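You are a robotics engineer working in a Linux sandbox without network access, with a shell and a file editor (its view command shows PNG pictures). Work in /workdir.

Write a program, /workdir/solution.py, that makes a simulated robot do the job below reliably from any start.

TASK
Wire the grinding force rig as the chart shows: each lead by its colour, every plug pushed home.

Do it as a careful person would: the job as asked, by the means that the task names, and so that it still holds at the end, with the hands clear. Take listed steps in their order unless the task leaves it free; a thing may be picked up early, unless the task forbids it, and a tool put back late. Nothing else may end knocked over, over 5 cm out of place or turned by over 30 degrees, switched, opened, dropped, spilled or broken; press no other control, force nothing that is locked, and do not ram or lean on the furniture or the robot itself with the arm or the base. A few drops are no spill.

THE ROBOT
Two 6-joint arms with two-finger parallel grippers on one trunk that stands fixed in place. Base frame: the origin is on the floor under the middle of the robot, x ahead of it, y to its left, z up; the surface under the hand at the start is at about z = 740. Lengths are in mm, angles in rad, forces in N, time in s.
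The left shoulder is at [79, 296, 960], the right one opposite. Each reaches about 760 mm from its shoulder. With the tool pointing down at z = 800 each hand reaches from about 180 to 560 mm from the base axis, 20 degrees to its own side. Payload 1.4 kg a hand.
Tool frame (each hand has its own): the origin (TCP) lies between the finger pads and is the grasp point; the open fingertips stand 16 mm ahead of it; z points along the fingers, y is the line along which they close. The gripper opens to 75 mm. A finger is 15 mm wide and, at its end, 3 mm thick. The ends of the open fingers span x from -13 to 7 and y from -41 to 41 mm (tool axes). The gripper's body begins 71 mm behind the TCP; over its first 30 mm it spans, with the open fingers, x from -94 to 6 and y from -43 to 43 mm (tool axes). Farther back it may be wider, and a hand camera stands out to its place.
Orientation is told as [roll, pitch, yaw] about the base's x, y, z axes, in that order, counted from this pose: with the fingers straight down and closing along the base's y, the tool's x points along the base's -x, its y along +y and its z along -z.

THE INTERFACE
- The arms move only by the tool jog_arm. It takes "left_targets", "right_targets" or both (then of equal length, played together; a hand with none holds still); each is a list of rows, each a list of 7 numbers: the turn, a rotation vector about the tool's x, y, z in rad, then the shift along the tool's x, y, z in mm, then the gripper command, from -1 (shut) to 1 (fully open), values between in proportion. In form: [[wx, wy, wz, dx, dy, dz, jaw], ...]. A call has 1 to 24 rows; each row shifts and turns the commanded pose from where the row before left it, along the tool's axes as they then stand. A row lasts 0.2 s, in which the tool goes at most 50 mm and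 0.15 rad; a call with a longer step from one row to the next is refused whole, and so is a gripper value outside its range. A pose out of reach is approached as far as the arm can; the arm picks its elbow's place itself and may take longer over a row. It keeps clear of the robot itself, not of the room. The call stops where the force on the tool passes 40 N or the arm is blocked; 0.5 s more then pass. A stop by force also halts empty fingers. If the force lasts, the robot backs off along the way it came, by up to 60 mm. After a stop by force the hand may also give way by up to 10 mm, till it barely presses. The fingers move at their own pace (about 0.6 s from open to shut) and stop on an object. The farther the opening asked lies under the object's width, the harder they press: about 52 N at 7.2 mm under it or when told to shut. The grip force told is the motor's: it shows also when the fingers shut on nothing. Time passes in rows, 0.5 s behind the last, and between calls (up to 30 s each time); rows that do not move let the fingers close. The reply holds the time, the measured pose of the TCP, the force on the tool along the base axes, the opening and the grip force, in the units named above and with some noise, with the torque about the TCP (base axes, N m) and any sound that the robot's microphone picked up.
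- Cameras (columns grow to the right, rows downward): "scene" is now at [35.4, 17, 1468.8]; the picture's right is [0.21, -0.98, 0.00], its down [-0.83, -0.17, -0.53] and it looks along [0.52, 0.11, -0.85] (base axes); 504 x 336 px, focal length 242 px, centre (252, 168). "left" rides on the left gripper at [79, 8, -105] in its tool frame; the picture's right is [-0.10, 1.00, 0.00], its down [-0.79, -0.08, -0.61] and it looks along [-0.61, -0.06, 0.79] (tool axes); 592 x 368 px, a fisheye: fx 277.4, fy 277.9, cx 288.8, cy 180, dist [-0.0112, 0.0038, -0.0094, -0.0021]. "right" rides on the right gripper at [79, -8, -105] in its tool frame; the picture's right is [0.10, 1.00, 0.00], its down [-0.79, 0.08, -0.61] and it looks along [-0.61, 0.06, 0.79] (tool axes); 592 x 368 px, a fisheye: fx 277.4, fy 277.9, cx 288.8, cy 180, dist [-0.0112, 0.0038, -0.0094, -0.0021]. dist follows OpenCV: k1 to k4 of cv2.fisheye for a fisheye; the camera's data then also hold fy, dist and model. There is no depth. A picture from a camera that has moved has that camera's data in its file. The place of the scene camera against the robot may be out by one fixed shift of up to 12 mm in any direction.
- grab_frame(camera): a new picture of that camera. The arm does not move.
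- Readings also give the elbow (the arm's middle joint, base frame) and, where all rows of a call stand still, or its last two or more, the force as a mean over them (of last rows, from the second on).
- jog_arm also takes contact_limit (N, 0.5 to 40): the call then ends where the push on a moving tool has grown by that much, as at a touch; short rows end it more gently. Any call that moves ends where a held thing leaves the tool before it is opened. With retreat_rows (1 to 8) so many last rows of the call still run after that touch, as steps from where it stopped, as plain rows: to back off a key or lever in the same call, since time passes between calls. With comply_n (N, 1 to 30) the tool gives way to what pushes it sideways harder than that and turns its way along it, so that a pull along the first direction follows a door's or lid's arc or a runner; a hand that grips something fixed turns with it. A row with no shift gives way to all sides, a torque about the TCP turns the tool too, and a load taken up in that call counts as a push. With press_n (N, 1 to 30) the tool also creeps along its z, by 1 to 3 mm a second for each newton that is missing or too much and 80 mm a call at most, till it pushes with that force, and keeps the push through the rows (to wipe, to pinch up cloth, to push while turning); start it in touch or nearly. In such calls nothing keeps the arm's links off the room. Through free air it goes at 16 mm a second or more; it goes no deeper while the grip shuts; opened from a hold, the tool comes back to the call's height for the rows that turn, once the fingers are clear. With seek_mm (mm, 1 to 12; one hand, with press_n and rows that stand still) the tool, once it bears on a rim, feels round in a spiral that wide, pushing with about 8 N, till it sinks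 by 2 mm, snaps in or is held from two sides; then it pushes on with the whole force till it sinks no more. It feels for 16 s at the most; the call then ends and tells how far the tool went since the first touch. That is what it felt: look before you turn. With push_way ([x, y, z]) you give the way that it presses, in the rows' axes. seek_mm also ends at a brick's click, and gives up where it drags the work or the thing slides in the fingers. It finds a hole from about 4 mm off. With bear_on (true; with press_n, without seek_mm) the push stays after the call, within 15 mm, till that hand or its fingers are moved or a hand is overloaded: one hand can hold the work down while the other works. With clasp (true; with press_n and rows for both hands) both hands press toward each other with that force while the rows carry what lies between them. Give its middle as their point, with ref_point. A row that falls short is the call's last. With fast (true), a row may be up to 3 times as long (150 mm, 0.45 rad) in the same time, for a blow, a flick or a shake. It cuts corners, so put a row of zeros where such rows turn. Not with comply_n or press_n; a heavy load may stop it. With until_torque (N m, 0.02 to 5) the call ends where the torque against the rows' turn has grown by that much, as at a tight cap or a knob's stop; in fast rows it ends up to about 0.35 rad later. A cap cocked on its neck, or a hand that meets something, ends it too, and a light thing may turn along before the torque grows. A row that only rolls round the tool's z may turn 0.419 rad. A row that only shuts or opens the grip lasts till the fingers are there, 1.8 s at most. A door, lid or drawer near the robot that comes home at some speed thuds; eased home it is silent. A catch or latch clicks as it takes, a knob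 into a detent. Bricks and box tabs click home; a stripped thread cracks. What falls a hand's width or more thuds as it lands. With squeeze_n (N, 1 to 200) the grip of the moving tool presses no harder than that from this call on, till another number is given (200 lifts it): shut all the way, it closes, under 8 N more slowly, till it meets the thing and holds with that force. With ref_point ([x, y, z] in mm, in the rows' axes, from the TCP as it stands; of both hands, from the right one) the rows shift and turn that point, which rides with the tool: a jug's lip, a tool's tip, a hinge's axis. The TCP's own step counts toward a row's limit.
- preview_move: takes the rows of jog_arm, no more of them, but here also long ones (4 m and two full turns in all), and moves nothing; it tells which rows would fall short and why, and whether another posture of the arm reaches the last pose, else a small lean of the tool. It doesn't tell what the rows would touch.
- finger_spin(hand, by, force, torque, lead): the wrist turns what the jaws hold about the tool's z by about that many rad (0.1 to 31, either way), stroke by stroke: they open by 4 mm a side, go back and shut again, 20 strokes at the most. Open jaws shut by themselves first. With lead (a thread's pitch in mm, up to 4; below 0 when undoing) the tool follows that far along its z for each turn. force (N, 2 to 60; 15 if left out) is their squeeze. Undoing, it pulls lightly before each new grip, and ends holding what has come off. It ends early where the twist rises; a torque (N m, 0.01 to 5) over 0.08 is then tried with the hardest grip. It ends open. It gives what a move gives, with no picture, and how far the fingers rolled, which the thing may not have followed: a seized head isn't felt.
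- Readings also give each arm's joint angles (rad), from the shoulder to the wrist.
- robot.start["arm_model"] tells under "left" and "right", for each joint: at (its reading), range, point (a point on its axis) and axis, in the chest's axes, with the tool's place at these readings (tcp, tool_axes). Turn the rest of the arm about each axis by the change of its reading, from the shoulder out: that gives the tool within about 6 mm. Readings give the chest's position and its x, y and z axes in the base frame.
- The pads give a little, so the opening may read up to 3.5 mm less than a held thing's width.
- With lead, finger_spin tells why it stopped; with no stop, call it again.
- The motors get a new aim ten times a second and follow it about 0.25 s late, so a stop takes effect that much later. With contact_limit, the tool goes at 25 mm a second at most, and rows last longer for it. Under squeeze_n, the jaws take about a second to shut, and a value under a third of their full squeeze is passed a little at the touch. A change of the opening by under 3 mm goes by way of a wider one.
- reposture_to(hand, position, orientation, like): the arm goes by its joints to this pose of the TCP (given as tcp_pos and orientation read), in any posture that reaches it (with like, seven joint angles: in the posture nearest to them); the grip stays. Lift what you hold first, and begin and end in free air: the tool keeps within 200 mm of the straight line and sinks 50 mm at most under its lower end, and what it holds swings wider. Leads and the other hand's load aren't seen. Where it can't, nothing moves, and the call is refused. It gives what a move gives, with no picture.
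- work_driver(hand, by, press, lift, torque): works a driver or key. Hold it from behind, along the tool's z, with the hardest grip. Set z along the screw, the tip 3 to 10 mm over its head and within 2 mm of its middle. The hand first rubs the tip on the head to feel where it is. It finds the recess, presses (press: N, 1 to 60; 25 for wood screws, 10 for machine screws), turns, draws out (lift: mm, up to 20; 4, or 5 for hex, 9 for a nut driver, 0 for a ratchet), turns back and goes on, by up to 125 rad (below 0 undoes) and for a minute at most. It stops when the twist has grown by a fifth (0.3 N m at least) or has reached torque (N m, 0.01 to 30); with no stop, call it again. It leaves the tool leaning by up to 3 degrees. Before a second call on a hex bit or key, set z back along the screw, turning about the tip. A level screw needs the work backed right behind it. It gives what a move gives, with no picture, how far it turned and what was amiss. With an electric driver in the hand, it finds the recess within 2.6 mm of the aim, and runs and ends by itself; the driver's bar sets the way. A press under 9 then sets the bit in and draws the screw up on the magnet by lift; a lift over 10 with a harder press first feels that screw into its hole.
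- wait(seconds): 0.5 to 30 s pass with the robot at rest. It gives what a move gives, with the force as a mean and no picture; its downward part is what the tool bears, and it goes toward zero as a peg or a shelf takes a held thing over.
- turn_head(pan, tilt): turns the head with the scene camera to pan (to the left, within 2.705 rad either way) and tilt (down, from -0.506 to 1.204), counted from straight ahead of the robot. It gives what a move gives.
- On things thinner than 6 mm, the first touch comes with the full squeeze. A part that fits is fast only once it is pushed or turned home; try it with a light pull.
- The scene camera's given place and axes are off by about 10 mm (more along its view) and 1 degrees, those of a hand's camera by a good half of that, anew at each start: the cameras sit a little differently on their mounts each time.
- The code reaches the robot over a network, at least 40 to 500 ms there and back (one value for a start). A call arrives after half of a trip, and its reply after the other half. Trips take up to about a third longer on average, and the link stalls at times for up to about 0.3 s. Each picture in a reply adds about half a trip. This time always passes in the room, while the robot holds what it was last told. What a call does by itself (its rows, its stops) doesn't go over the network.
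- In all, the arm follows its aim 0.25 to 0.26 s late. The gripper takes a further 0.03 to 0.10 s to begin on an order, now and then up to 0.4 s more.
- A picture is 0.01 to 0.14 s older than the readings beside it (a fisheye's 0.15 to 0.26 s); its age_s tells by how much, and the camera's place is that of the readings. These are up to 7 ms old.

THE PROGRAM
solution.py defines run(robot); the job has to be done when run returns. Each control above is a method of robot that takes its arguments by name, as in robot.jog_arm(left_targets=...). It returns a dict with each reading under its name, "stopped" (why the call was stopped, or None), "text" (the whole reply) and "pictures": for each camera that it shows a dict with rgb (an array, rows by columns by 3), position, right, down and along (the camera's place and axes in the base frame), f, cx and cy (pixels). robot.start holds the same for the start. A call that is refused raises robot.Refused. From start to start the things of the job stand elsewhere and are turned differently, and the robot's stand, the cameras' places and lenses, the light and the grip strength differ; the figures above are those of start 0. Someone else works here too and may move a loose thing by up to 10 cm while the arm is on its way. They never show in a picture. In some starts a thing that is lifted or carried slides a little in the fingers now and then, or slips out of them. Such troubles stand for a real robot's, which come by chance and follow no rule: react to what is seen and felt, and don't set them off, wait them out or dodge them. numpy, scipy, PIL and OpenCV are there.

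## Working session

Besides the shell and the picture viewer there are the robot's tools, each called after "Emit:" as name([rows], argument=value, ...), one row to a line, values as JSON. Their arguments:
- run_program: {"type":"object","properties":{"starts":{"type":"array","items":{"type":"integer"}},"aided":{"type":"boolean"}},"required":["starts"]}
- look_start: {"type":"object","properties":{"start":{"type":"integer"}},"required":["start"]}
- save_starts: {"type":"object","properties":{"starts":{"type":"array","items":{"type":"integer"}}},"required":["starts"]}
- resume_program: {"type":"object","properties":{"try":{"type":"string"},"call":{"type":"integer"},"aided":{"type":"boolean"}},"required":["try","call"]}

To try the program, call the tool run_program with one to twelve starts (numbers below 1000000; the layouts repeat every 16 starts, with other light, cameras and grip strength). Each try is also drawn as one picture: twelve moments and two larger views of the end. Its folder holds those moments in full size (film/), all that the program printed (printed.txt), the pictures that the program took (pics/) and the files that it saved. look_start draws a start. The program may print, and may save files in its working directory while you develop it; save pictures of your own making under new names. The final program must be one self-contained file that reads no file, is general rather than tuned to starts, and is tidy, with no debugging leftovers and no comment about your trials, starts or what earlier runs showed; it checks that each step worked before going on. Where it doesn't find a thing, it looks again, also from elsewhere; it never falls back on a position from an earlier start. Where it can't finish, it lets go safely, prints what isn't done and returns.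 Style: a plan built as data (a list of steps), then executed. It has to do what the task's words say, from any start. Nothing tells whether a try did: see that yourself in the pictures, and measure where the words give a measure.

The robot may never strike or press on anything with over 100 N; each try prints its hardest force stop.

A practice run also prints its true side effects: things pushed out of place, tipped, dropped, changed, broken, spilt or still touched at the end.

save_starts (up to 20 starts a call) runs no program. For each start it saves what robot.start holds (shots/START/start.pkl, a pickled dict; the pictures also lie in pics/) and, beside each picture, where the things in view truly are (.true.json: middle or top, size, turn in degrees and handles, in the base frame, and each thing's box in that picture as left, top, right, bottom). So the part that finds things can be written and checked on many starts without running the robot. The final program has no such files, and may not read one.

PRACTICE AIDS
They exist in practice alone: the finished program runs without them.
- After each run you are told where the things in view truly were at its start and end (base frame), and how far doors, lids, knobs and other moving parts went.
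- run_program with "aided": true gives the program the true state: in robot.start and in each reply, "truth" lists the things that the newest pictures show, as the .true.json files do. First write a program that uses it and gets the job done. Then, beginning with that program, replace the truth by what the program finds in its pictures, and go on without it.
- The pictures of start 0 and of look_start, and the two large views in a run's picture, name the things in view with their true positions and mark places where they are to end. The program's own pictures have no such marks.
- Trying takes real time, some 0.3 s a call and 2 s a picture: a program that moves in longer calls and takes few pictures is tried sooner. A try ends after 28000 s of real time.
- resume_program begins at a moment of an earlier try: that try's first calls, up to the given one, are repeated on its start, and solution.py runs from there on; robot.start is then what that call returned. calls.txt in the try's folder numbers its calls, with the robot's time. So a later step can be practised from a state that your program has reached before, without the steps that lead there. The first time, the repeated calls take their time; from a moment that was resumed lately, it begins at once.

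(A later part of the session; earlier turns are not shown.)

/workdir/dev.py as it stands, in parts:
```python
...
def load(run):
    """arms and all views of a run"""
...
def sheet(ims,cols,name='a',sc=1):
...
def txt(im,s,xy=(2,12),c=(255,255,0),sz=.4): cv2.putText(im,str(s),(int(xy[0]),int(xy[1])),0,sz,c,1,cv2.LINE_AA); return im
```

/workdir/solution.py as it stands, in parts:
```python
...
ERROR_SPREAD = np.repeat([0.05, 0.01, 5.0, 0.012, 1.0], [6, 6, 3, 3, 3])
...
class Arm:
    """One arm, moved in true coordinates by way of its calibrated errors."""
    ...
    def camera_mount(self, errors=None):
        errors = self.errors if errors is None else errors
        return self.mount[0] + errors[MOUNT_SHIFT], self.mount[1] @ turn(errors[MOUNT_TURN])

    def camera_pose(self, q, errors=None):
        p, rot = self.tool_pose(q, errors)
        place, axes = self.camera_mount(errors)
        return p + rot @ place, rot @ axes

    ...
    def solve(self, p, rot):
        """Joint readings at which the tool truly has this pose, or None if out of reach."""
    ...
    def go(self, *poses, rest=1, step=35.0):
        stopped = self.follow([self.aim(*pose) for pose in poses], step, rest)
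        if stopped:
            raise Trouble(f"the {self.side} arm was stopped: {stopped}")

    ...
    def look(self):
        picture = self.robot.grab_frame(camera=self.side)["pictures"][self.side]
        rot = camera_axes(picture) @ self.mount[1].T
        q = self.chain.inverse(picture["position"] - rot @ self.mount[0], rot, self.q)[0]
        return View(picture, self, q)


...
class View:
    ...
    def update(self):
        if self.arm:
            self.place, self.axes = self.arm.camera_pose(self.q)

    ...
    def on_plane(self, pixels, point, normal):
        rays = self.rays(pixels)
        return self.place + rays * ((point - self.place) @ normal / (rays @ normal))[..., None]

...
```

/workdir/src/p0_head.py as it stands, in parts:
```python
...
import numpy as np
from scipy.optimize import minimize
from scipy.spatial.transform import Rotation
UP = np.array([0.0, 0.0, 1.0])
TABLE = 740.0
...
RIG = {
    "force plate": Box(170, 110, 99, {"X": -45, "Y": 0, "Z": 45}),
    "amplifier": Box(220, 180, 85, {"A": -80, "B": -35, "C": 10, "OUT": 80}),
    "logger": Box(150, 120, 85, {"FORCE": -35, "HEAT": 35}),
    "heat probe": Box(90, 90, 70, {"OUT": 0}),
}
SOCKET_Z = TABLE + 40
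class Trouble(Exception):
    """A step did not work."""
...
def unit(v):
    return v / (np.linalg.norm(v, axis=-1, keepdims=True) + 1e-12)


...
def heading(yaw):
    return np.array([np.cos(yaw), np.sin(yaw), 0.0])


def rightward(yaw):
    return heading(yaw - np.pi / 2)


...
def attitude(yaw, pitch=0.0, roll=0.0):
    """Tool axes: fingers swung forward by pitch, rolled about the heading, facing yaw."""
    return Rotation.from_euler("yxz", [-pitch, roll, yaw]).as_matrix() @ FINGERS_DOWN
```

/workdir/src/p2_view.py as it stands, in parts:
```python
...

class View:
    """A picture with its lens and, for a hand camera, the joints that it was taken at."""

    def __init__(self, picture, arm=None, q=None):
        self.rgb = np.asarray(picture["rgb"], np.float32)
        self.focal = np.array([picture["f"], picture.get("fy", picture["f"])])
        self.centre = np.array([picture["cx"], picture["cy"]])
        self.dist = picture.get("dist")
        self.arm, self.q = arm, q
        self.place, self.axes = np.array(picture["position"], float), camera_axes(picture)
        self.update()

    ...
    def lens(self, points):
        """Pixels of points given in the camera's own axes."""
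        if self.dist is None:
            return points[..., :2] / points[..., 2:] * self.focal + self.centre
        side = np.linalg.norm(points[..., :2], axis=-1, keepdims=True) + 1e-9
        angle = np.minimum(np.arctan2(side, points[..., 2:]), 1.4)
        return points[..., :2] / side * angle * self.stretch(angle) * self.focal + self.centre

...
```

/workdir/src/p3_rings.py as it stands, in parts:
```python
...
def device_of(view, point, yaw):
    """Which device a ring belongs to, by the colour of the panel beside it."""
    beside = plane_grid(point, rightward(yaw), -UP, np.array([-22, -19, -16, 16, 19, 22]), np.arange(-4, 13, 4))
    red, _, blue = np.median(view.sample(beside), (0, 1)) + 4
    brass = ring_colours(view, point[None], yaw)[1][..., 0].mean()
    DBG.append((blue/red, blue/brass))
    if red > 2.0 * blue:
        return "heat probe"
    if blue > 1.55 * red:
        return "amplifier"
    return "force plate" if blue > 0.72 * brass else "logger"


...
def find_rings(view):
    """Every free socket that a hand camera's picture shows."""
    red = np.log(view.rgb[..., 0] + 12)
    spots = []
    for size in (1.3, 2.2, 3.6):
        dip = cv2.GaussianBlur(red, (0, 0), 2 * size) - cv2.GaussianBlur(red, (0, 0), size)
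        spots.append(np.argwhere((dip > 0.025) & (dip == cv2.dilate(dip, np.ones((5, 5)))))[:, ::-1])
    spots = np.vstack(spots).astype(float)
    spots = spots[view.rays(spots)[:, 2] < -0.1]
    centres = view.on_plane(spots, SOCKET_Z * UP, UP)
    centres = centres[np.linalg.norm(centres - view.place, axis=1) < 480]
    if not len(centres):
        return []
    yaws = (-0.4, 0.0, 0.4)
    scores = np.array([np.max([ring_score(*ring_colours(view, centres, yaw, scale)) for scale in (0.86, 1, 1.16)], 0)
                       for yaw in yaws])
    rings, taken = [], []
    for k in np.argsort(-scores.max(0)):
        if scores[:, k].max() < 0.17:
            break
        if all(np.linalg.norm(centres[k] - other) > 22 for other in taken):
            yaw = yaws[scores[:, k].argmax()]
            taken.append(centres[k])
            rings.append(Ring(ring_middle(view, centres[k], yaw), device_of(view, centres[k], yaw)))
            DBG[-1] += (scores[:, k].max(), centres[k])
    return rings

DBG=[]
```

View /workdir/v/a.png

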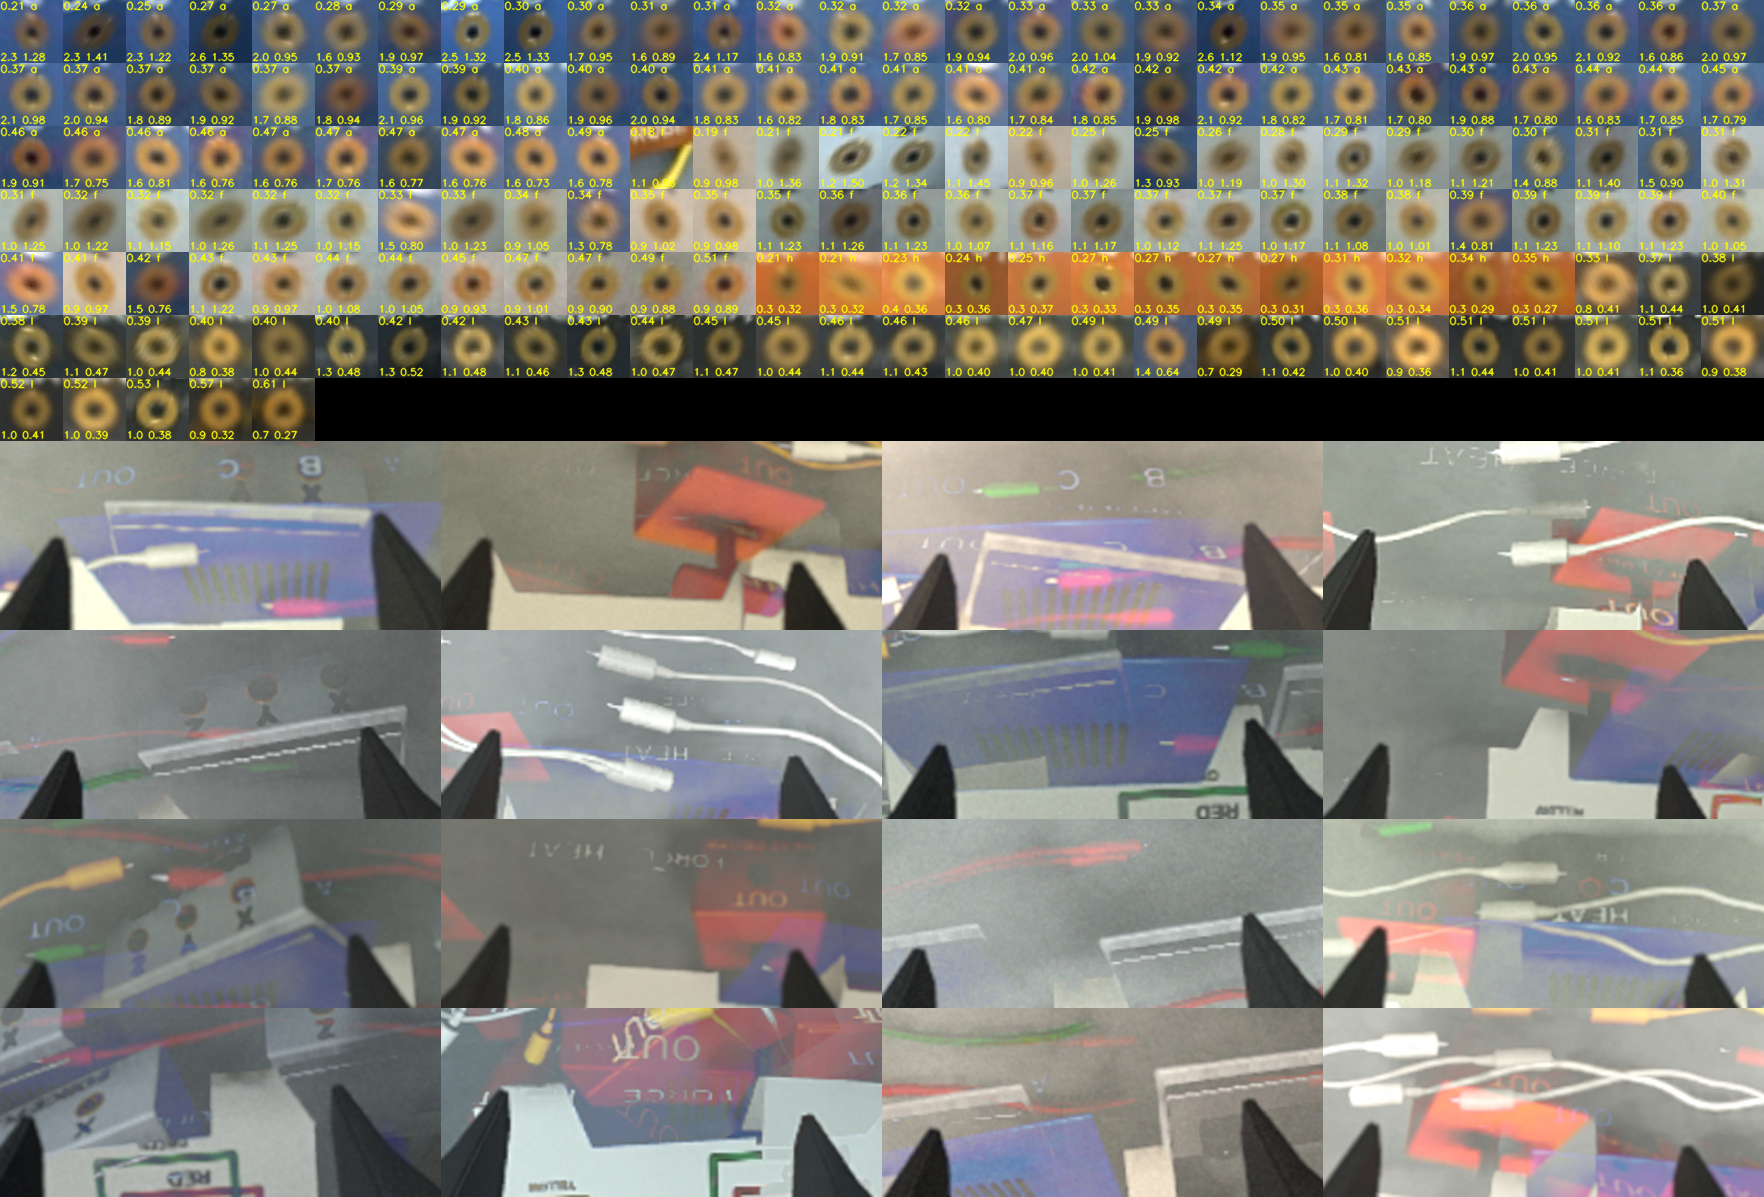

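```bash
cd /workdir; python3 - <<'E'
s=open('src/p2_view.py').read()
s=s.replace('''        self.rgb = np.asarray(picture["rgb"], np.float32)
''','''        self.rgb = white_balanced(np.asarray(picture["rgb"], np.float32))
''')
s=s.replace('''class View:''','''def white_balanced(rgb):
    """The picture without its colour cast, taking the bench and the wall for grey."""
    pixels = rgb[::3, ::3].reshape(-1, 3)
    pixels = pixels[(pixels.min(1) > 35) & (pixels.max(1) < 235) & (pixels.max(1) < 1.5 * pixels.min(1))]
    if not len(pixels):
        return rgb
    return rgb / np.median(pixels / pixels.mean(1, keepdims=True), 0)


class View:''')
s+='''
def outline(pixels, corner, shape, fine=4):
    """Soft mask of the pixels' convex hull, in a window of this shape that begins at corner."""
    mask = np.zeros((shape[0] * fine, shape[1] * fine), np.uint8)
    hull = cv2.convexHull(np.round(((pixels - corner + 0.5) * fine - 0.5) * 16).astype(np.int32))
    cv2.fillConvexPoly(mask, hull, 255, cv2.LINE_8, 4)
    return cv2.resize(mask, shape[::-1], interpolation=cv2.INTER_AREA).astype(np.float32) / 255


def peak(scores):
    """Column and row of the highest score, to a fraction of a step."""
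    row, column = np.clip(np.unravel_index(scores.argmax(), scores.shape), 1, np.array(scores.shape) - 2)

    def vertex(a, b, c):
        return np.clip((a - c) / (2 * (a - 2 * b + c) - 1e-9), -1, 1)

    return np.array([column + vertex(*scores[row, column - 1:column + 2]),
                     row + vertex(*scores[row - 1:row + 2, column])])

'''
open('src/p2_view.py','w').write(s)
E
cat > t_f.py <<'E'
from dev import *
C=[];F=[]
for s in range(8):
    arms,V=load(f'018_start{s}')
    for v in V:
        if v.tag=='wide':
            DBG.clear();R=find_rings(v);F+=[(r.device,)+d[:2] for r,d in zip(R,DBG)]
    for c,a in arms.items():
        vs=[v for v in V if v.cam==c]
        C.append((a,vs[0],np.quantile([np.log(v.rgb.max(2)+10) for v in vs],.7,axis=0).astype(np.float32)))
F=np.array([f[1:] for f in F]);print(np.sort(F[:,0]).round(2)[10::3]);print(np.sort(F[(F[:,0]>.5)&(F[:,0]<1.4),1]).round(2))
def fit(par,show=False):
    t0,k,x0,m=par;tot=0;ims=[]
    for a,v,g in C:
        for sg in(-1,1):
            pts=np.array([[x,sg*(37.5+t),z] for z,xs,th in((16,(5.5,x0),t0),(-4,(5.5,x0-20*m),t0+20*k)) for x in xs for t in(0,th)])
            px=v.lens((pts-a.mount[0])@a.mount[1]);c=np.round(px[0]).astype(int)-[15,8]
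            T=cv2.GaussianBlur(outline(px,c,(27,31)),(0,0),.9)
            W=g[c[1]-24:c[1]+27+24,c[0]-24:c[0]+31+24]
            S=cv2.matchTemplate(W,-T,cv2.TM_CCOEFF_NORMED);d=peak(S)-24;tot+=S.max()
            if show:
                im=cv2.getRectSubPix(g,(31,27),tuple(c+d+[15,13]));im=cv2.resize((im-im.min())/np.ptp(im)*255,None,fx=7,fy=7,interpolation=cv2.INTER_CUBIC);im=np.dstack([im]*3).clip(0,255).astype(np.uint8)
                cv2.polylines(im,[cv2.convexHull(((px-c+.5)*7).astype(np.int32))],1,(255,0,0));txt(im,f'{S.max():.2f} {d.round(1)}');ims.append(im)
    if show: sheet(ims,8)
    return -tot/32
r=minimize(fit,[3,.3,-6,.9],method='Nelder-Mead',options={'maxfev':150,'initial_simplex':np.array([3,.3,-6,.9])+np.vstack([np.zeros(4),np.diag([1,.1,2,.3])])});print(r.x,r.fun);fit(r.x,1)
E
python3 t_f.py
```

```text
[0.35 0.36 0.82 0.91 1.   1.01 1.02 1.02 1.03 1.04 1.04 1.04 1.04 1.05 1.05 1.05 1.06 1.06 1.06 1.06 1.06 1.07 1.07 1.08 1.1  1.1  1.11 1.11 1.12 1.12 1.2  1.46 1.57 1.64 1.71 1.73 1.76 1.78 1.81
 1.82 1.83 1.85 1.86 1.87 1.88 1.9  1.91 1.92 1.94 1.97 1.99 2.01 2.04 2.19 2.34 2.38]
[0.32 0.35 0.36 0.38 0.4  0.4  0.4  0.41 0.41 0.42 0.42 0.42 0.42 0.43 0.43 0.43 0.44 0.44 0.44 0.45 0.45 0.45 0.45 0.45 0.46 0.46 0.46 0.46 0.47 0.47 0.48 0.49 0.49 0.49 0.52 0.91 0.98 1.   1.01
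 1.03 1.04 1.07 1.07 1.1  1.1  1.1  1.12 1.13 1.14 1.14 1.14 1.14 1.15 1.15 1.15 1.16 1.16 1.16 1.17 1.18 1.18 1.2  1.2  1.21 1.21 1.21 1.21 1.21 1.21 1.22 1.23 1.23 1.23 1.24 1.24 1.24 1.27 1.28
 1.28 1.3  1.32 1.33 1.37 1.38 1.4  1.43 1.43 1.47]
[ 2.53  0.17 -4.45  1.37] -0.9723749756813049
```

View /workdir/v/a.png

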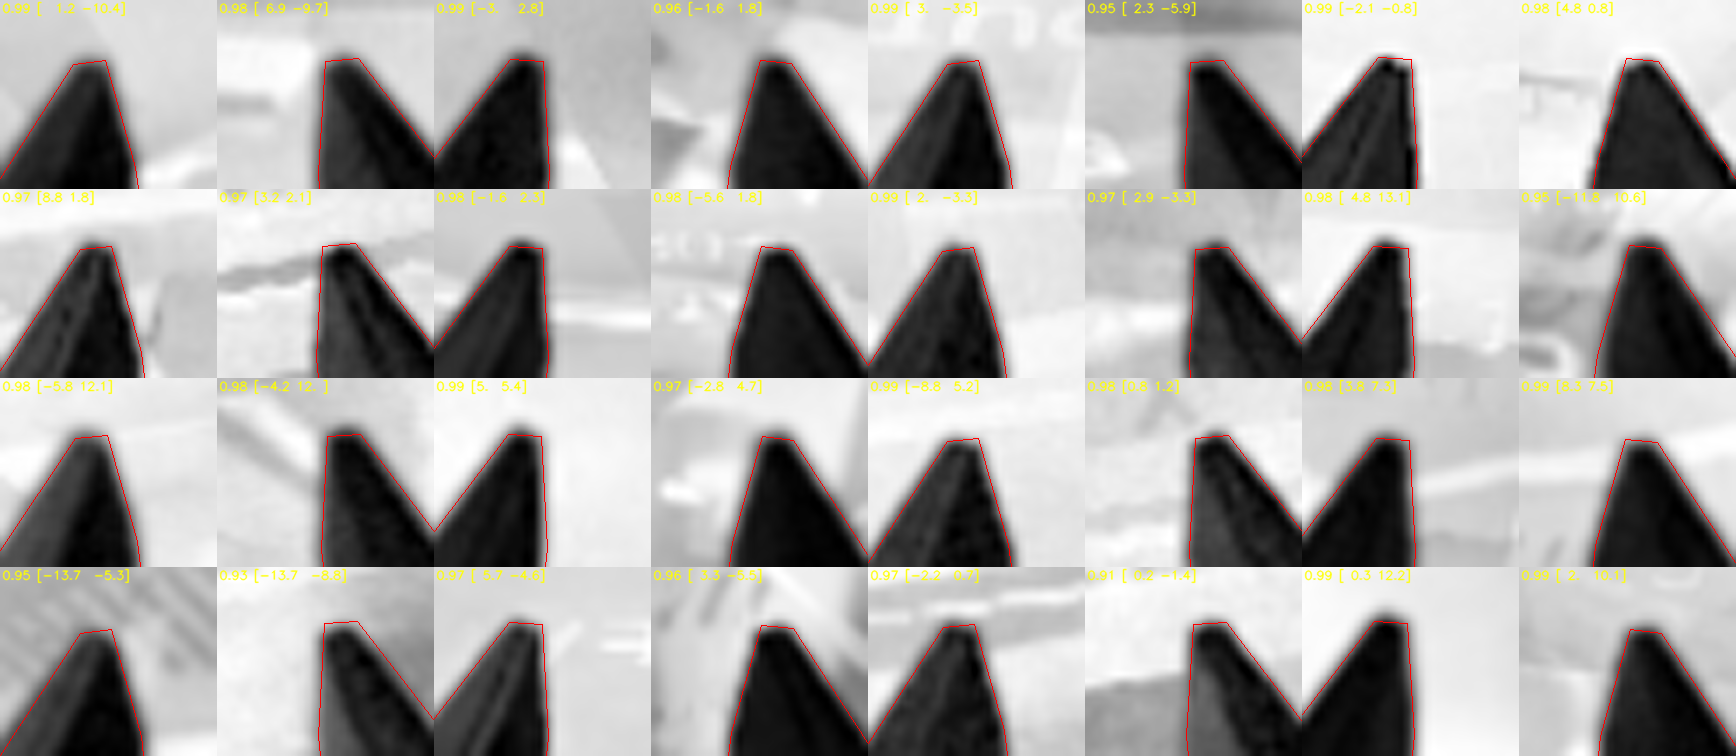

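```bash
cd /workdir; python3 - <<'E'
s=open('src/p3_rings.py').read()
s=s.replace("    DBG.append((blue/red, blue/brass))\n","").replace("            DBG[-1] += (scores[:, k].max(), centres[k])\n","").replace("\nDBG=[]\n","").replace("blue > 1.55 * red","blue > 1.35 * red")
s+='''

def find_fingertips(views):
    """Each open finger's tip: its place in the tool frame and its pixel, the same in all these views."""
    light = np.quantile([np.log(view.rgb.max(2) + 10) for view in views], 0.7, axis=0).astype(np.float32)
    place, axes = views[0].arm.mount
    tips, slack = [], 30
    for side in (-1, 1):
        wedge = np.array([[x, side * (37.5 + y), z] for z, front, thick in ((16, -4.5, 2.5), (-4, -32, 5.9))
                          for x in (5.5, front) for y in (0, thick)])
        pixels = views[0].lens((wedge - place) @ axes)
        left, top = np.round(pixels[0]).astype(int) - [15, 8]
        shape = cv2.GaussianBlur(outline(pixels, [left, top], (27, 31)), (0, 0), 0.9)
        window = light[top - slack:top + 27 + slack, left - slack:left + 31 + slack]
        scores = cv2.matchTemplate(window, -shape, cv2.TM_CCOEFF_NORMED)
        if scores.max() > 0.8:
            tips.append((wedge[0], pixels[0] + peak(scores) - slack))
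    return tips

'''
open('src/p3_rings.py','w').write(s)
s=open('src/p0_head.py').read()
s=s.replace("from scipy.optimize import minimize","from scipy.optimize import least_squares, minimize")
open('src/p0_head.py','w').write(s)
E
cat > src/p4_rig.py <<'E'

# ---------------------------------------------------------------- the rig

Sighting = namedtuple("Sighting", "view device offsets pixels")


def on_front(pose, offsets):
    """Points at socket height on the front of a device whose front's middle is at pose = (x, y, yaw)."""
    return np.array([pose[0], pose[1], SOCKET_Z]) + np.multiply.outer(offsets, rightward(pose[2]))


def box_corners(pose, left, right, near, far, height):
    return np.array([[pose[0], pose[1], TABLE] + u * rightward(pose[2]) + v * heading(pose[2]) + w * UP
                     for u in (left, right) for v in (near, far) for w in (0, height)])


def hand_points(opening):
    """Points on the edges of the fingers, the gripper's body, the wrist and the camera, in the tool frame."""
    half = opening / 2
    sections = [(16, -6, 5.5, half + 3), (-4, -28, 5.5, half + 7), (-45, -60, 5.5, half + 32),
                (-60, -80, 5.5, max(half + 32, 46)), (-71, -94, 6, 46), (-101, -94, 6, 46), (-170, -80, -10, 35)]
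    table = np.array(sections)[::-1]
    points = []
    for z in np.r_[np.linspace(16, -101, 17), -135, -170]:
        front, rear, side = (np.interp(z, table[:, 0], table[:, k]) for k in (1, 2, 3))
        points += [[x, y, z] for x in np.linspace(front, rear, 5) for y in (-side, 0, side)]
    points += [[x, y, z] for x in (64, 96) for y in (-24, 0, 24) for z in (-125, -90)]
    return np.array(points)


class Rig:
    """Where the devices stand and what is plugged in; their sockets also calibrate the arms."""

    def __init__(self):
        self.poses = {}
        self.plugged = {}

    def socket(self, socket):
        device, label = socket
        return on_front(self.poses[device], RIG[device].sockets[label]), self.poses[device][2]

    def sightings(self, view):
        """The rings of this view, sorted to their sockets."""
        rings, found = find_rings(view), []
        for device, box in RIG.items():
            free = np.array([u for label, u in box.sockets.items() if (device, label) not in self.plugged], float)
            pixels = np.array([ring.pixel for ring in rings if ring.device == device])
            if not len(free) or not len(pixels):
                continue
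            spots = view.on_plane(pixels, SOCKET_Z * UP, UP)
            order = np.argsort(-spots[:, 1])
            gaps = np.linalg.norm(np.diff(spots[order], axis=0), axis=1)
            if len(pixels) == len(free) and (abs(gaps / np.diff(free) - 1) < 0.25).all():
                found.append(Sighting(view, device, free, pixels[order]))
            elif device in self.poses:
                expected = on_front(self.poses[device], free)
                spots = view.on_plane(pixels, expected[0], heading(self.poses[device][2]))
                apart = np.linalg.norm(expected[:, None] - spots, axis=2)
                near = apart.min(1) < 12
                if near.any():
                    found.append(Sighting(view, device, free[near], pixels[apart.argmin(1)[near]]))
        return found

    def place_roughly(self, seen):
        spots = seen.view.on_plane(seen.pixels, SOCKET_Z * UP, UP)
        yaw = self.poses[seen.device][2] if seen.device in self.poses else 0.0
        if len(spots) > 1:
            yaw = np.arctan2(*(spots[-1] - spots[0])[:2] * [1, -1])
        middle = spots.mean(0) - seen.offsets.mean() * rightward(yaw)
        self.poses[seen.device] = np.array([middle[0], middle[1], yaw])

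    def calibrate(self, arm, sightings, tips, devices):
        """Fit the arm's errors and the devices' poses to all sightings; return each one's misfit in pixels."""
        joints = np.array([seen.view.q for seen in sightings])
        which = np.concatenate([[k] * len(seen.offsets) for k, seen in enumerate(sightings)])
        pixels = np.vstack([seen.pixels for seen in sightings])
        lens, count = sightings[0].view.lens, len(ERROR_SPREAD)
        start = np.array([self.poses[device] for device in devices])
        scale = np.r_[ERROR_SPREAD, np.tile([50.0, 50.0, 0.5], len(devices))]

        def misfit(x):
            errors, poses = x[:count], dict(zip(devices, start + x[count:].reshape(-1, 3)))
            places, axes = arm.camera_pose(joints, errors)
            points = np.vstack([on_front(poses[seen.device], seen.offsets) for seen in sightings])
            return lens(np.einsum("ni,nij->nj", points - places[which], axes[which])) - pixels

        def residuals(scaled):
            x = scaled * scale
            place, axes = arm.camera_mount(x[:count])
            fingers = [lens((point - place) @ axes) - pixel for point, pixel in tips]
            return np.r_[misfit(x).ravel() / 0.4, np.ravel(fingers) / 0.3, scaled]

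        x = np.r_[arm.errors / ERROR_SPREAD, np.zeros(start.size)]
        for loss in ("soft_l1", "cauchy"):
            x = least_squares(residuals, x, loss=loss, f_scale=2.0, max_nfev=25).x
        x *= scale
        arm.errors = x[:count]
        self.poses.update(zip(devices, start + x[count:].reshape(-1, 3)))
        for seen in sightings:
            seen.view.update()
        off = np.linalg.norm(misfit(x), axis=1)
        return np.array([np.median(off[which == k]) for k in range(len(sightings))])

    def face_probe(self, views):
        """The heat probe has one socket only, so its orange outline has to tell which way it faces."""
        box, (x, y, _) = RIG["heat probe"], self.poses["heat probe"]
        yaws, scores = np.linspace(-0.8, 0.8, 65), 0.0
        for view in views:
            red, green, blue = np.moveaxis(view.rgb + 4, -1, 0)
            orange = (red > 2 * blue) & (red > 1.6 * green) & (green > 0.3 * red)
            hulls = [view.pixels(box_corners((x, y, yaw), -box.width / 2, box.width / 2, 0, box.depth, box.height))
                     for yaw in yaws]
            scores += np.array([(outline(hull, 0, orange.shape, 2) * (orange - 0.3)).sum() for hull in hulls])
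        self.poses["heat probe"][2] = yaws[scores.argmax()]

    def follow(self, seen):
        """Bring a device's pose up to date; return how much higher its rings appear than they should."""
        before = self.poses[seen.device].copy()

        def residuals(x, spread):
            spots = seen.view.on_plane(seen.pixels, on_front(x, 0.0), heading(x[2]))
            apart = spots - on_front(x, seen.offsets) - x[3] * UP
            return np.r_[apart.ravel() / 0.25, (x[:3] - before) / spread, x[3] / 0.7]

        fit = least_squares(residuals, np.r_[before, 0], args=(np.array([2.0, 2.0, 0.02]),))
        if fit.cost > 15:
            self.place_roughly(seen)
            fit = least_squares(residuals, np.r_[self.poses[seen.device], 0], args=(np.array([60.0, 60.0, 0.2]),))
        self.poses[seen.device] = fit.x[:3]
        if seen.device == "heat probe" and np.linalg.norm(fit.x[:2] - before[:2]) > 10:
            self.face_probe([seen.view])
        return fit.x[3]

    def solids(self, without=None):
        """Everything to keep clear of, as (pose, left, right, near, far, height)."""
        solids = [(pose, -RIG[name].width / 2, RIG[name].width / 2, 0, RIG[name].depth, RIG[name].height)
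                  for name, pose in self.poses.items()]
        if "heat probe" in self.poses:
            solids.append((self.poses["heat probe"], -45, 45, 30, 60, 127))
        for device, label in self.plugged:
            if (device, label) != without:
                offset = RIG[device].sockets[label]
                solids.append((self.poses[device], offset - 7, offset + 7, -48, 0, 47))
        return solids

    def distance(self, points, without=None):
        """How far each point is from the nearest solid; below zero inside."""
        nearest = np.full(points.shape[:-1], 1000.0)
        for pose, left, right, near, far, height in self.solids(without):
            local = points - [pose[0], pose[1], TABLE]
            u, v = local @ rightward(pose[2]), local @ heading(pose[2])
            out = np.stack([np.maximum(left - u, u - right), np.maximum(near - v, v - far), local[..., 2] - height], -1)
            nearest = np.minimum(nearest, np.linalg.norm(np.maximum(out, 0), axis=-1) + np.minimum(out.max(-1), 0))
        return nearest

    def hidden(self, view):
        """Mask of the pixels that the solids cover."""
        mask = np.zeros(view.rgb.shape[:2], np.float32)
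        shares = np.linspace(0, 1, 5)[:, None, None, None]
        for solid in self.solids():
            corners = box_corners(*solid)
            points = (corners * shares + corners[:, None] * (1 - shares)).reshape(-1, 3)
            points = points[unit(points - view.place) @ view.axes[:, 2] > 0.2]
            if len(points) > 2:
                cv2.fillConvexPoly(mask, cv2.convexHull(np.round(view.pixels(points)).astype(np.int32)), 1.0)
        return mask

E
cat > src/p6_job.py <<'E'

# ---------------------------------------------------------------- the job

class Job:
    """The steps of the plan, and what they know of the bench."""

    def __init__(self, robot):
        self.robot = robot
        self.arms = {side: Arm(robot, side) for side in ("left", "right")}
        self.rig = Rig()

    def clearance(self, pose, opening):
        return self.rig.distance(pose[0] + hand_points(opening) @ pose[1].T).min()

    def park(self, side):
        sign = 1 if side == "left" else -1
        arm = self.arms[side]
        p, rot = arm.pose
        raised = np.array([min(p[0], 400), p[1], max(p[2], 930)]), rot
        arm.go(*[raised] * (p[2] < 900 and arm.solve(*raised) is not None),
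               (np.array([190.0, sign * 550, 1000]), attitude(sign * 0.9)), rest=0, step=45)

    def survey(self, side, devices):
        """Find these devices and calibrate the arm on their sockets."""
        arm, rig = self.arms[side], self.rig
        sign = 1 if side == "left" else -1
        arm.opening = 75.0
        views, sightings, mine = [], [], []

        def look_from(pose):
            arm.go(pose)
            views.append(arm.look())
            for seen in rig.sightings(views[-1]):
                if seen.device not in mine:
                    rig.place_roughly(seen)
                    mine.append(seen.device)
                sightings.append(seen)

        stands = [(360, 350, 930), (360, 100, 930), (400, 230, 910), (400, 0, 920), (400, 450, 910), (300, 230, 940)]
        for count, (x, y, z) in enumerate(stands):
            if count < 2 or not set(devices) <= set(mine):
                look_from((np.array([x, sign * y, z], float), attitude(0, 0.6)))
        if not set(devices) <= set(mine):
            raise Trouble("not found: " + ", ".join(sorted(set(devices) - set(mine))))
        rig.calibrate(arm, sightings, [], mine)
        for device in devices:
            for swing, rise, pitch, roll in ((0.65, 0.55, 0.45, -0.25), (0, 0.36, 0.75, 0), (-0.65, 0.5, 0.6, 0.25))[::-sign]:
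                middle, yaw = on_front(rig.poses[device], 0.0), rig.poses[device][2] / 2
                rot = attitude(yaw + 1.25 * swing, pitch, roll)
                for distance in (250, 290, 340):
                    camera = middle + distance * (np.sin(rise) * UP - np.cos(rise) * heading(yaw + swing))
                    pose = camera - rot @ arm.mount[0], rot
                    if arm.solve(*pose) is not None and self.clearance(pose, 75) > 30:
                        look_from(pose)
                        break
            misfit = rig.calibrate(arm, sightings, find_fingertips(views), mine)
        if "heat probe" in devices:
            rig.face_probe([seen.view for seen in sightings if seen.device == "heat probe"])
        print(side, len(views), len(sightings), np.round(np.sort(misfit)[[len(misfit)//2,-3,-2,-1]], 2))
        self.views = views

E
cat > src/e_log.py <<'E'
import pickle, traceback
np.set_printoptions(precision=2,suppress=True,linewidth=200)
class Logged:
    def __init__(s,robot): s._r=robot; s.log=[]; s.extra=[]; s.n=0
    def __getattr__(s,k): return getattr(s._r,k)
    def grab_frame(s,camera):
        r=s._r.grab_frame(camera=camera); s.n+=1
        import inspect
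        s.log.append([camera,r.get('truth'),'/'.join(f.function for f in inspect.stack()[2:4])]); return r
    def jog_arm(s,**k): s.n+=1; return s._r.jog_arm(**k)
    def turn_head(s,**k): s.n+=1; return s._r.turn_head(**k)
    def save(s):
        pickle.dump((s.log,{k:v for k,v in s._r.start.items() if k!='pictures'}),open('log.pkl','wb')); pickle.dump(s.extra,open('extra.pkl','wb'))
E
cat > src/e_collect.py <<'E'
def run(robot):
    robot=Logged(robot); job=Job(robot)
    try:
        job.park('left');job.park('right');robot.turn_head(pan=0.0,tilt=0.75);robot.grab_frame(camera='scene')
        for side,devs,sg in(('left',['force plate','amplifier'],1),('right',['heat probe','logger','amplifier'],-1)):
            job.survey(side,devs);a=job.arms[side]
            robot.extra.append((side,a.errors.copy(),{k:v.copy() for k,v in job.rig.poses.items()}))
            for y,yaw in((30,-.3),(250,0),(460,.3)):
                a.go((np.array([270,sg*y,930.]),attitude(sg*yaw,.15)));a.look()
            job.park(side)
    except Exception: traceback.print_exc()
    robot.save()
E
cat src/p*.py src/e_log.py src/e_collect.py > solution.py; python3 -c "import solution"
```

```text
(no output)
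```

Emit:
run_program(starts=[8,9])

```text
start 8: the program ran to its end; ended at 0 s after 0 calls; force stops 0; side effects: none; picture: runs/019_start8/film.png
truly, at the start (base frame, mm): red lead middle [425.0, 214.0, 742.0]; red plug middle [432.0, 419.0, 746.0], turned -2.0 degrees; red plug middle [417.0, 10.0, 746.0], turned -2.0 degrees; green lead middle [389.0, 137.0, 742.0]; green plug middle [381.0, 341.0, 746.0], turned 2.0 degrees; green plug middle [397.0, -68.0, 746.0], turned 2.0 degrees; blue lead middle [310.0, 71.0, 742.0]; blue plug middle [308.0, 276.0, 746.0], turned 1.0 degrees; blue plug middle [312.0, -134.0, 746.0], turned 0.0 degrees; white lead middle [431.0, -297.0, 742.0]; white plug middle [425.0, -152.0, 746.0], turned 2.0 degrees; white plug middle [436.0, -442.0, 746.0], turned 2.0 degrees; yellow lead middle [339.0, -280.0, 742.0]; yellow plug middle [367.0, -138.0, 746.0], turned -11.0 degrees; yellow plug middle [310.0, -422.0, 746.0], turned -11.0 degrees; logger middle [556.0, -230.0, 782.0], turned -87.0 degrees
truly, at the end (base frame, mm): red lead middle [425.0, 214.0, 742.0]; red plug middle [432.0, 419.0, 746.0], turned -2.0 degrees; red plug middle [417.0, 10.0, 746.0], turned -2.0 degrees; green lead middle [389.0, 137.0, 742.0]; green plug middle [381.0, 341.0, 746.0], turned 2.0 degrees; green plug middle [397.0, -68.0, 746.0], turned 2.0 degrees; blue lead middle [310.0, 71.0, 742.0]; blue plug middle [308.0, 276.0, 746.0], turned 1.0 degrees; blue plug middle [312.0, -134.0, 746.0], turned 0.0 degrees; white lead middle [431.0, -297.0, 742.0]; white plug middle [425.0, -152.0, 746.0], turned 2.0 degrees; white plug middle [436.0, -442.0, 746.0], turned 2.0 degrees; yellow lead middle [339.0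, -280.0, 742.0]; yellow plug middle [367.0, -138.0, 746.0], turned -11.0 degrees; yellow plug middle [310.0, -422.0, 746.0], turned -11.0 degrees; logger middle [556.0, -230.0, 782.0], turned -87.0 degrees
Traceback (most recent call last):
  File "solution.py", line 667, in run
    job.park('left');job.park('right');robot.turn_head(pan=0.0,tilt=0.75);robot.grab_frame(camera='scene')
    ~~~~~~~~^^^^^^^^
  File "solution.py", line 609, in park
    arm.go(*[raised] * (p[2] < 900 and arm.solve(*raised) is not None),
            ~~~~~~~~~^~~~~~~~~~~~~~~~~~~~~~~~~~~~~~~~~~~~~~~~~~~~~~~~~
TypeError: can't multiply sequence by non-int of type 'numpy.bool'

start 9: the program ran to its end; ended at 0 s after 0 calls; force stops 0; side effects: none; picture: runs/019_start9/film.png
truly, at the start (base frame, mm): red lead middle [440.0, 238.0, 742.0]; red plug middle [429.0, 442.0, 746.0], turned 3.0 degrees; red plug middle [450.0, 33.0, 746.0], turned 3.0 degrees; green lead middle [289.0, 149.0, 742.0]; green plug middle [263.0, 352.0, 746.0], turned 7.0 degrees; green plug middle [314.0, -54.0, 746.0], turned 7.0 degrees; blue lead middle [348.0, 265.0, 742.0]; blue plug middle [305.0, 466.0, 746.0], turned 12.0 degrees; blue plug middle [390.0, 65.0, 746.0], turned 12.0 degrees; white lead middle [422.0, -195.0, 742.0]; white plug middle [413.0, -51.0, 746.0], turned 4.0 degrees; white plug middle [432.0, -339.0, 746.0], turned 4.0 degrees; yellow lead middle [403.0, -282.0, 742.0]; yellow plug middle [361.0, -143.0, 746.0], turned 17.0 degrees; yellow plug middle [444.0, -420.0, 746.0], turned 16.0 degrees; logger middle [520.0, -135.0, 782.0], turned -92.0 degrees
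truly, at the end (base frame, mm): red lead middle [440.0, 238.0, 742.0]; red plug middle [429.0, 442.0, 746.0], turned 3.0 degrees; red plug middle [450.0, 33.0, 746.0], turned 3.0 degrees; green lead middle [289.0, 149.0, 742.0]; green plug middle [263.0, 352.0, 746.0], turned 7.0 degrees; green plug middle [314.0, -54.0, 746.0], turned 7.0 degrees; blue lead middle [348.0, 265.0, 742.0]; blue plug middle [305.0, 466.0, 746.0], turned 12.0 degrees; blue plug middle [390.0, 65.0, 746.0], turned 12.0 degrees; white lead middle [422.0, -195.0, 742.0]; white plug middle [413.0, -51.0, 746.0], turned 4.0 degrees; white plug middle [432.0, -339.0, 746.0], turned 4.0 degrees; yellow lead middle [403.0, -282.0, 742.0]; yellow plug middle [361.0, -143.0, 746.0], turned 17.0 degrees; yellow plug middle [444.0, -420.0, 746.0], turned 16.0 degrees; logger middle [520.0, -135.0, 782.0], turned -92.0 degrees
Traceback (most recent call last):
  File "solution.py", line 667, in run
    job.park('left');job.park('right');robot.turn_head(pan=0.0,tilt=0.75);robot.grab_frame(camera='scene')
    ~~~~~~~~^^^^^^^^
  File "solution.py", line 609, in park
    arm.go(*[raised] * (p[2] < 900 and arm.solve(*raised) is not None),
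            ~~~~~~~~~^~~~~~~~~~~~~~~~~~~~~~~~~~~~~~~~~~~~~~~~~~~~~~~~~
TypeError: can't multiply sequence by non-int of type 'numpy.bool'
```

```bash
cd /workdir; python3 - <<'E'
s=open('src/p6_job.py').read()
s=s.replace('''        arm.go(*[raised] * (p[2] < 900 and arm.solve(*raised) is not None),
               (np.array([190.0, sign * 550, 1000]), attitude(sign * 0.9)), rest=0, step=45)''','''        by_way_of = [raised] if p[2] < 900 and arm.solve(*raised) is not None else []
        arm.go(*by_way_of, (np.array([190.0, sign * 550, 1000]), attitude(sign * 0.9)), rest=0, step=45)''')
open('src/p6_job.py','w').write(s)
E
cat > mk.sh <<'E'
#!/bin/bash
cd /workdir; cat src/p*.py src/e_log.py src/e_$1.py > solution.py; python3 -m pyflakes solution.py 2>/dev/null | head; python3 -c "import solution"
E
chmod +x mk.sh; ./mk.sh collect; python3 -m pyflakes --version
```

```text
python3.13: No module named pyflakes
```

Emit:
run_program(starts=[8])

```text
start 8: the program ran to its end; ended at 94 s after 60 calls; force stops 0; side effects: none; picture: runs/020_start8/film.png
truly, at the start (base frame, mm): red lead middle [425.0, 214.0, 742.0]; red plug middle [432.0, 419.0, 746.0], turned -2.0 degrees; red plug middle [417.0, 10.0, 746.0], turned -2.0 degrees; green lead middle [389.0, 137.0, 742.0]; green plug middle [381.0, 341.0, 746.0], turned 2.0 degrees; green plug middle [397.0, -68.0, 746.0], turned 2.0 degrees; blue lead middle [310.0, 71.0, 742.0]; blue plug middle [308.0, 276.0, 746.0], turned 1.0 degrees; blue plug middle [312.0, -134.0, 746.0], turned 0.0 degrees; white lead middle [431.0, -297.0, 742.0]; white plug middle [425.0, -152.0, 746.0], turned 2.0 degrees; white plug middle [436.0, -442.0, 746.0], turned 2.0 degrees; yellow lead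 middle [339.0, -280.0, 742.0]; yellow plug middle [367.0, -138.0, 746.0], turned -11.0 degrees; yellow plug middle [310.0, -422.0, 746.0], turned -11.0 degrees; logger middle [556.0, -230.0, 782.0], turned -87.0 degrees
truly, at the end (base frame, mm): red lead middle [425.0, 214.0, 742.0]; red plug middle [432.0, 419.0, 746.0], turned -2.0 degrees; red plug middle [417.0, 10.0, 746.0], turned -2.0 degrees; green lead middle [389.0, 137.0, 742.0]; green plug middle [381.0, 341.0, 746.0], turned 2.0 degrees; green plug middle [397.0, -68.0, 746.0], turned 2.0 degrees; blue lead middle [310.0, 71.0, 742.0]; blue plug middle [308.0, 276.0, 746.0], turned 1.0 degrees; blue plug middle [312.0, -134.0, 746.0], turned 0.0 degrees; white lead middle [431.0, -297.0, 742.0]; white plug middle [425.0, -152.0, 746.0], turned 2.0 degrees; white plug middle [436.0, -442.0, 746.0], turned 2.0 degrees; yellow lead middle [339.0, -280.0, 742.0]; yellow plug middle [367.0, -138.0, 746.0], turned -11.0 degrees; yellow plug middle [310.0, -422.0, 746.0], turned -11.0 degrees
left 10 18 [0.35 0.92 1.03 1.36]
right 11 25 [0.26 0.55 0.64 1.24]
```

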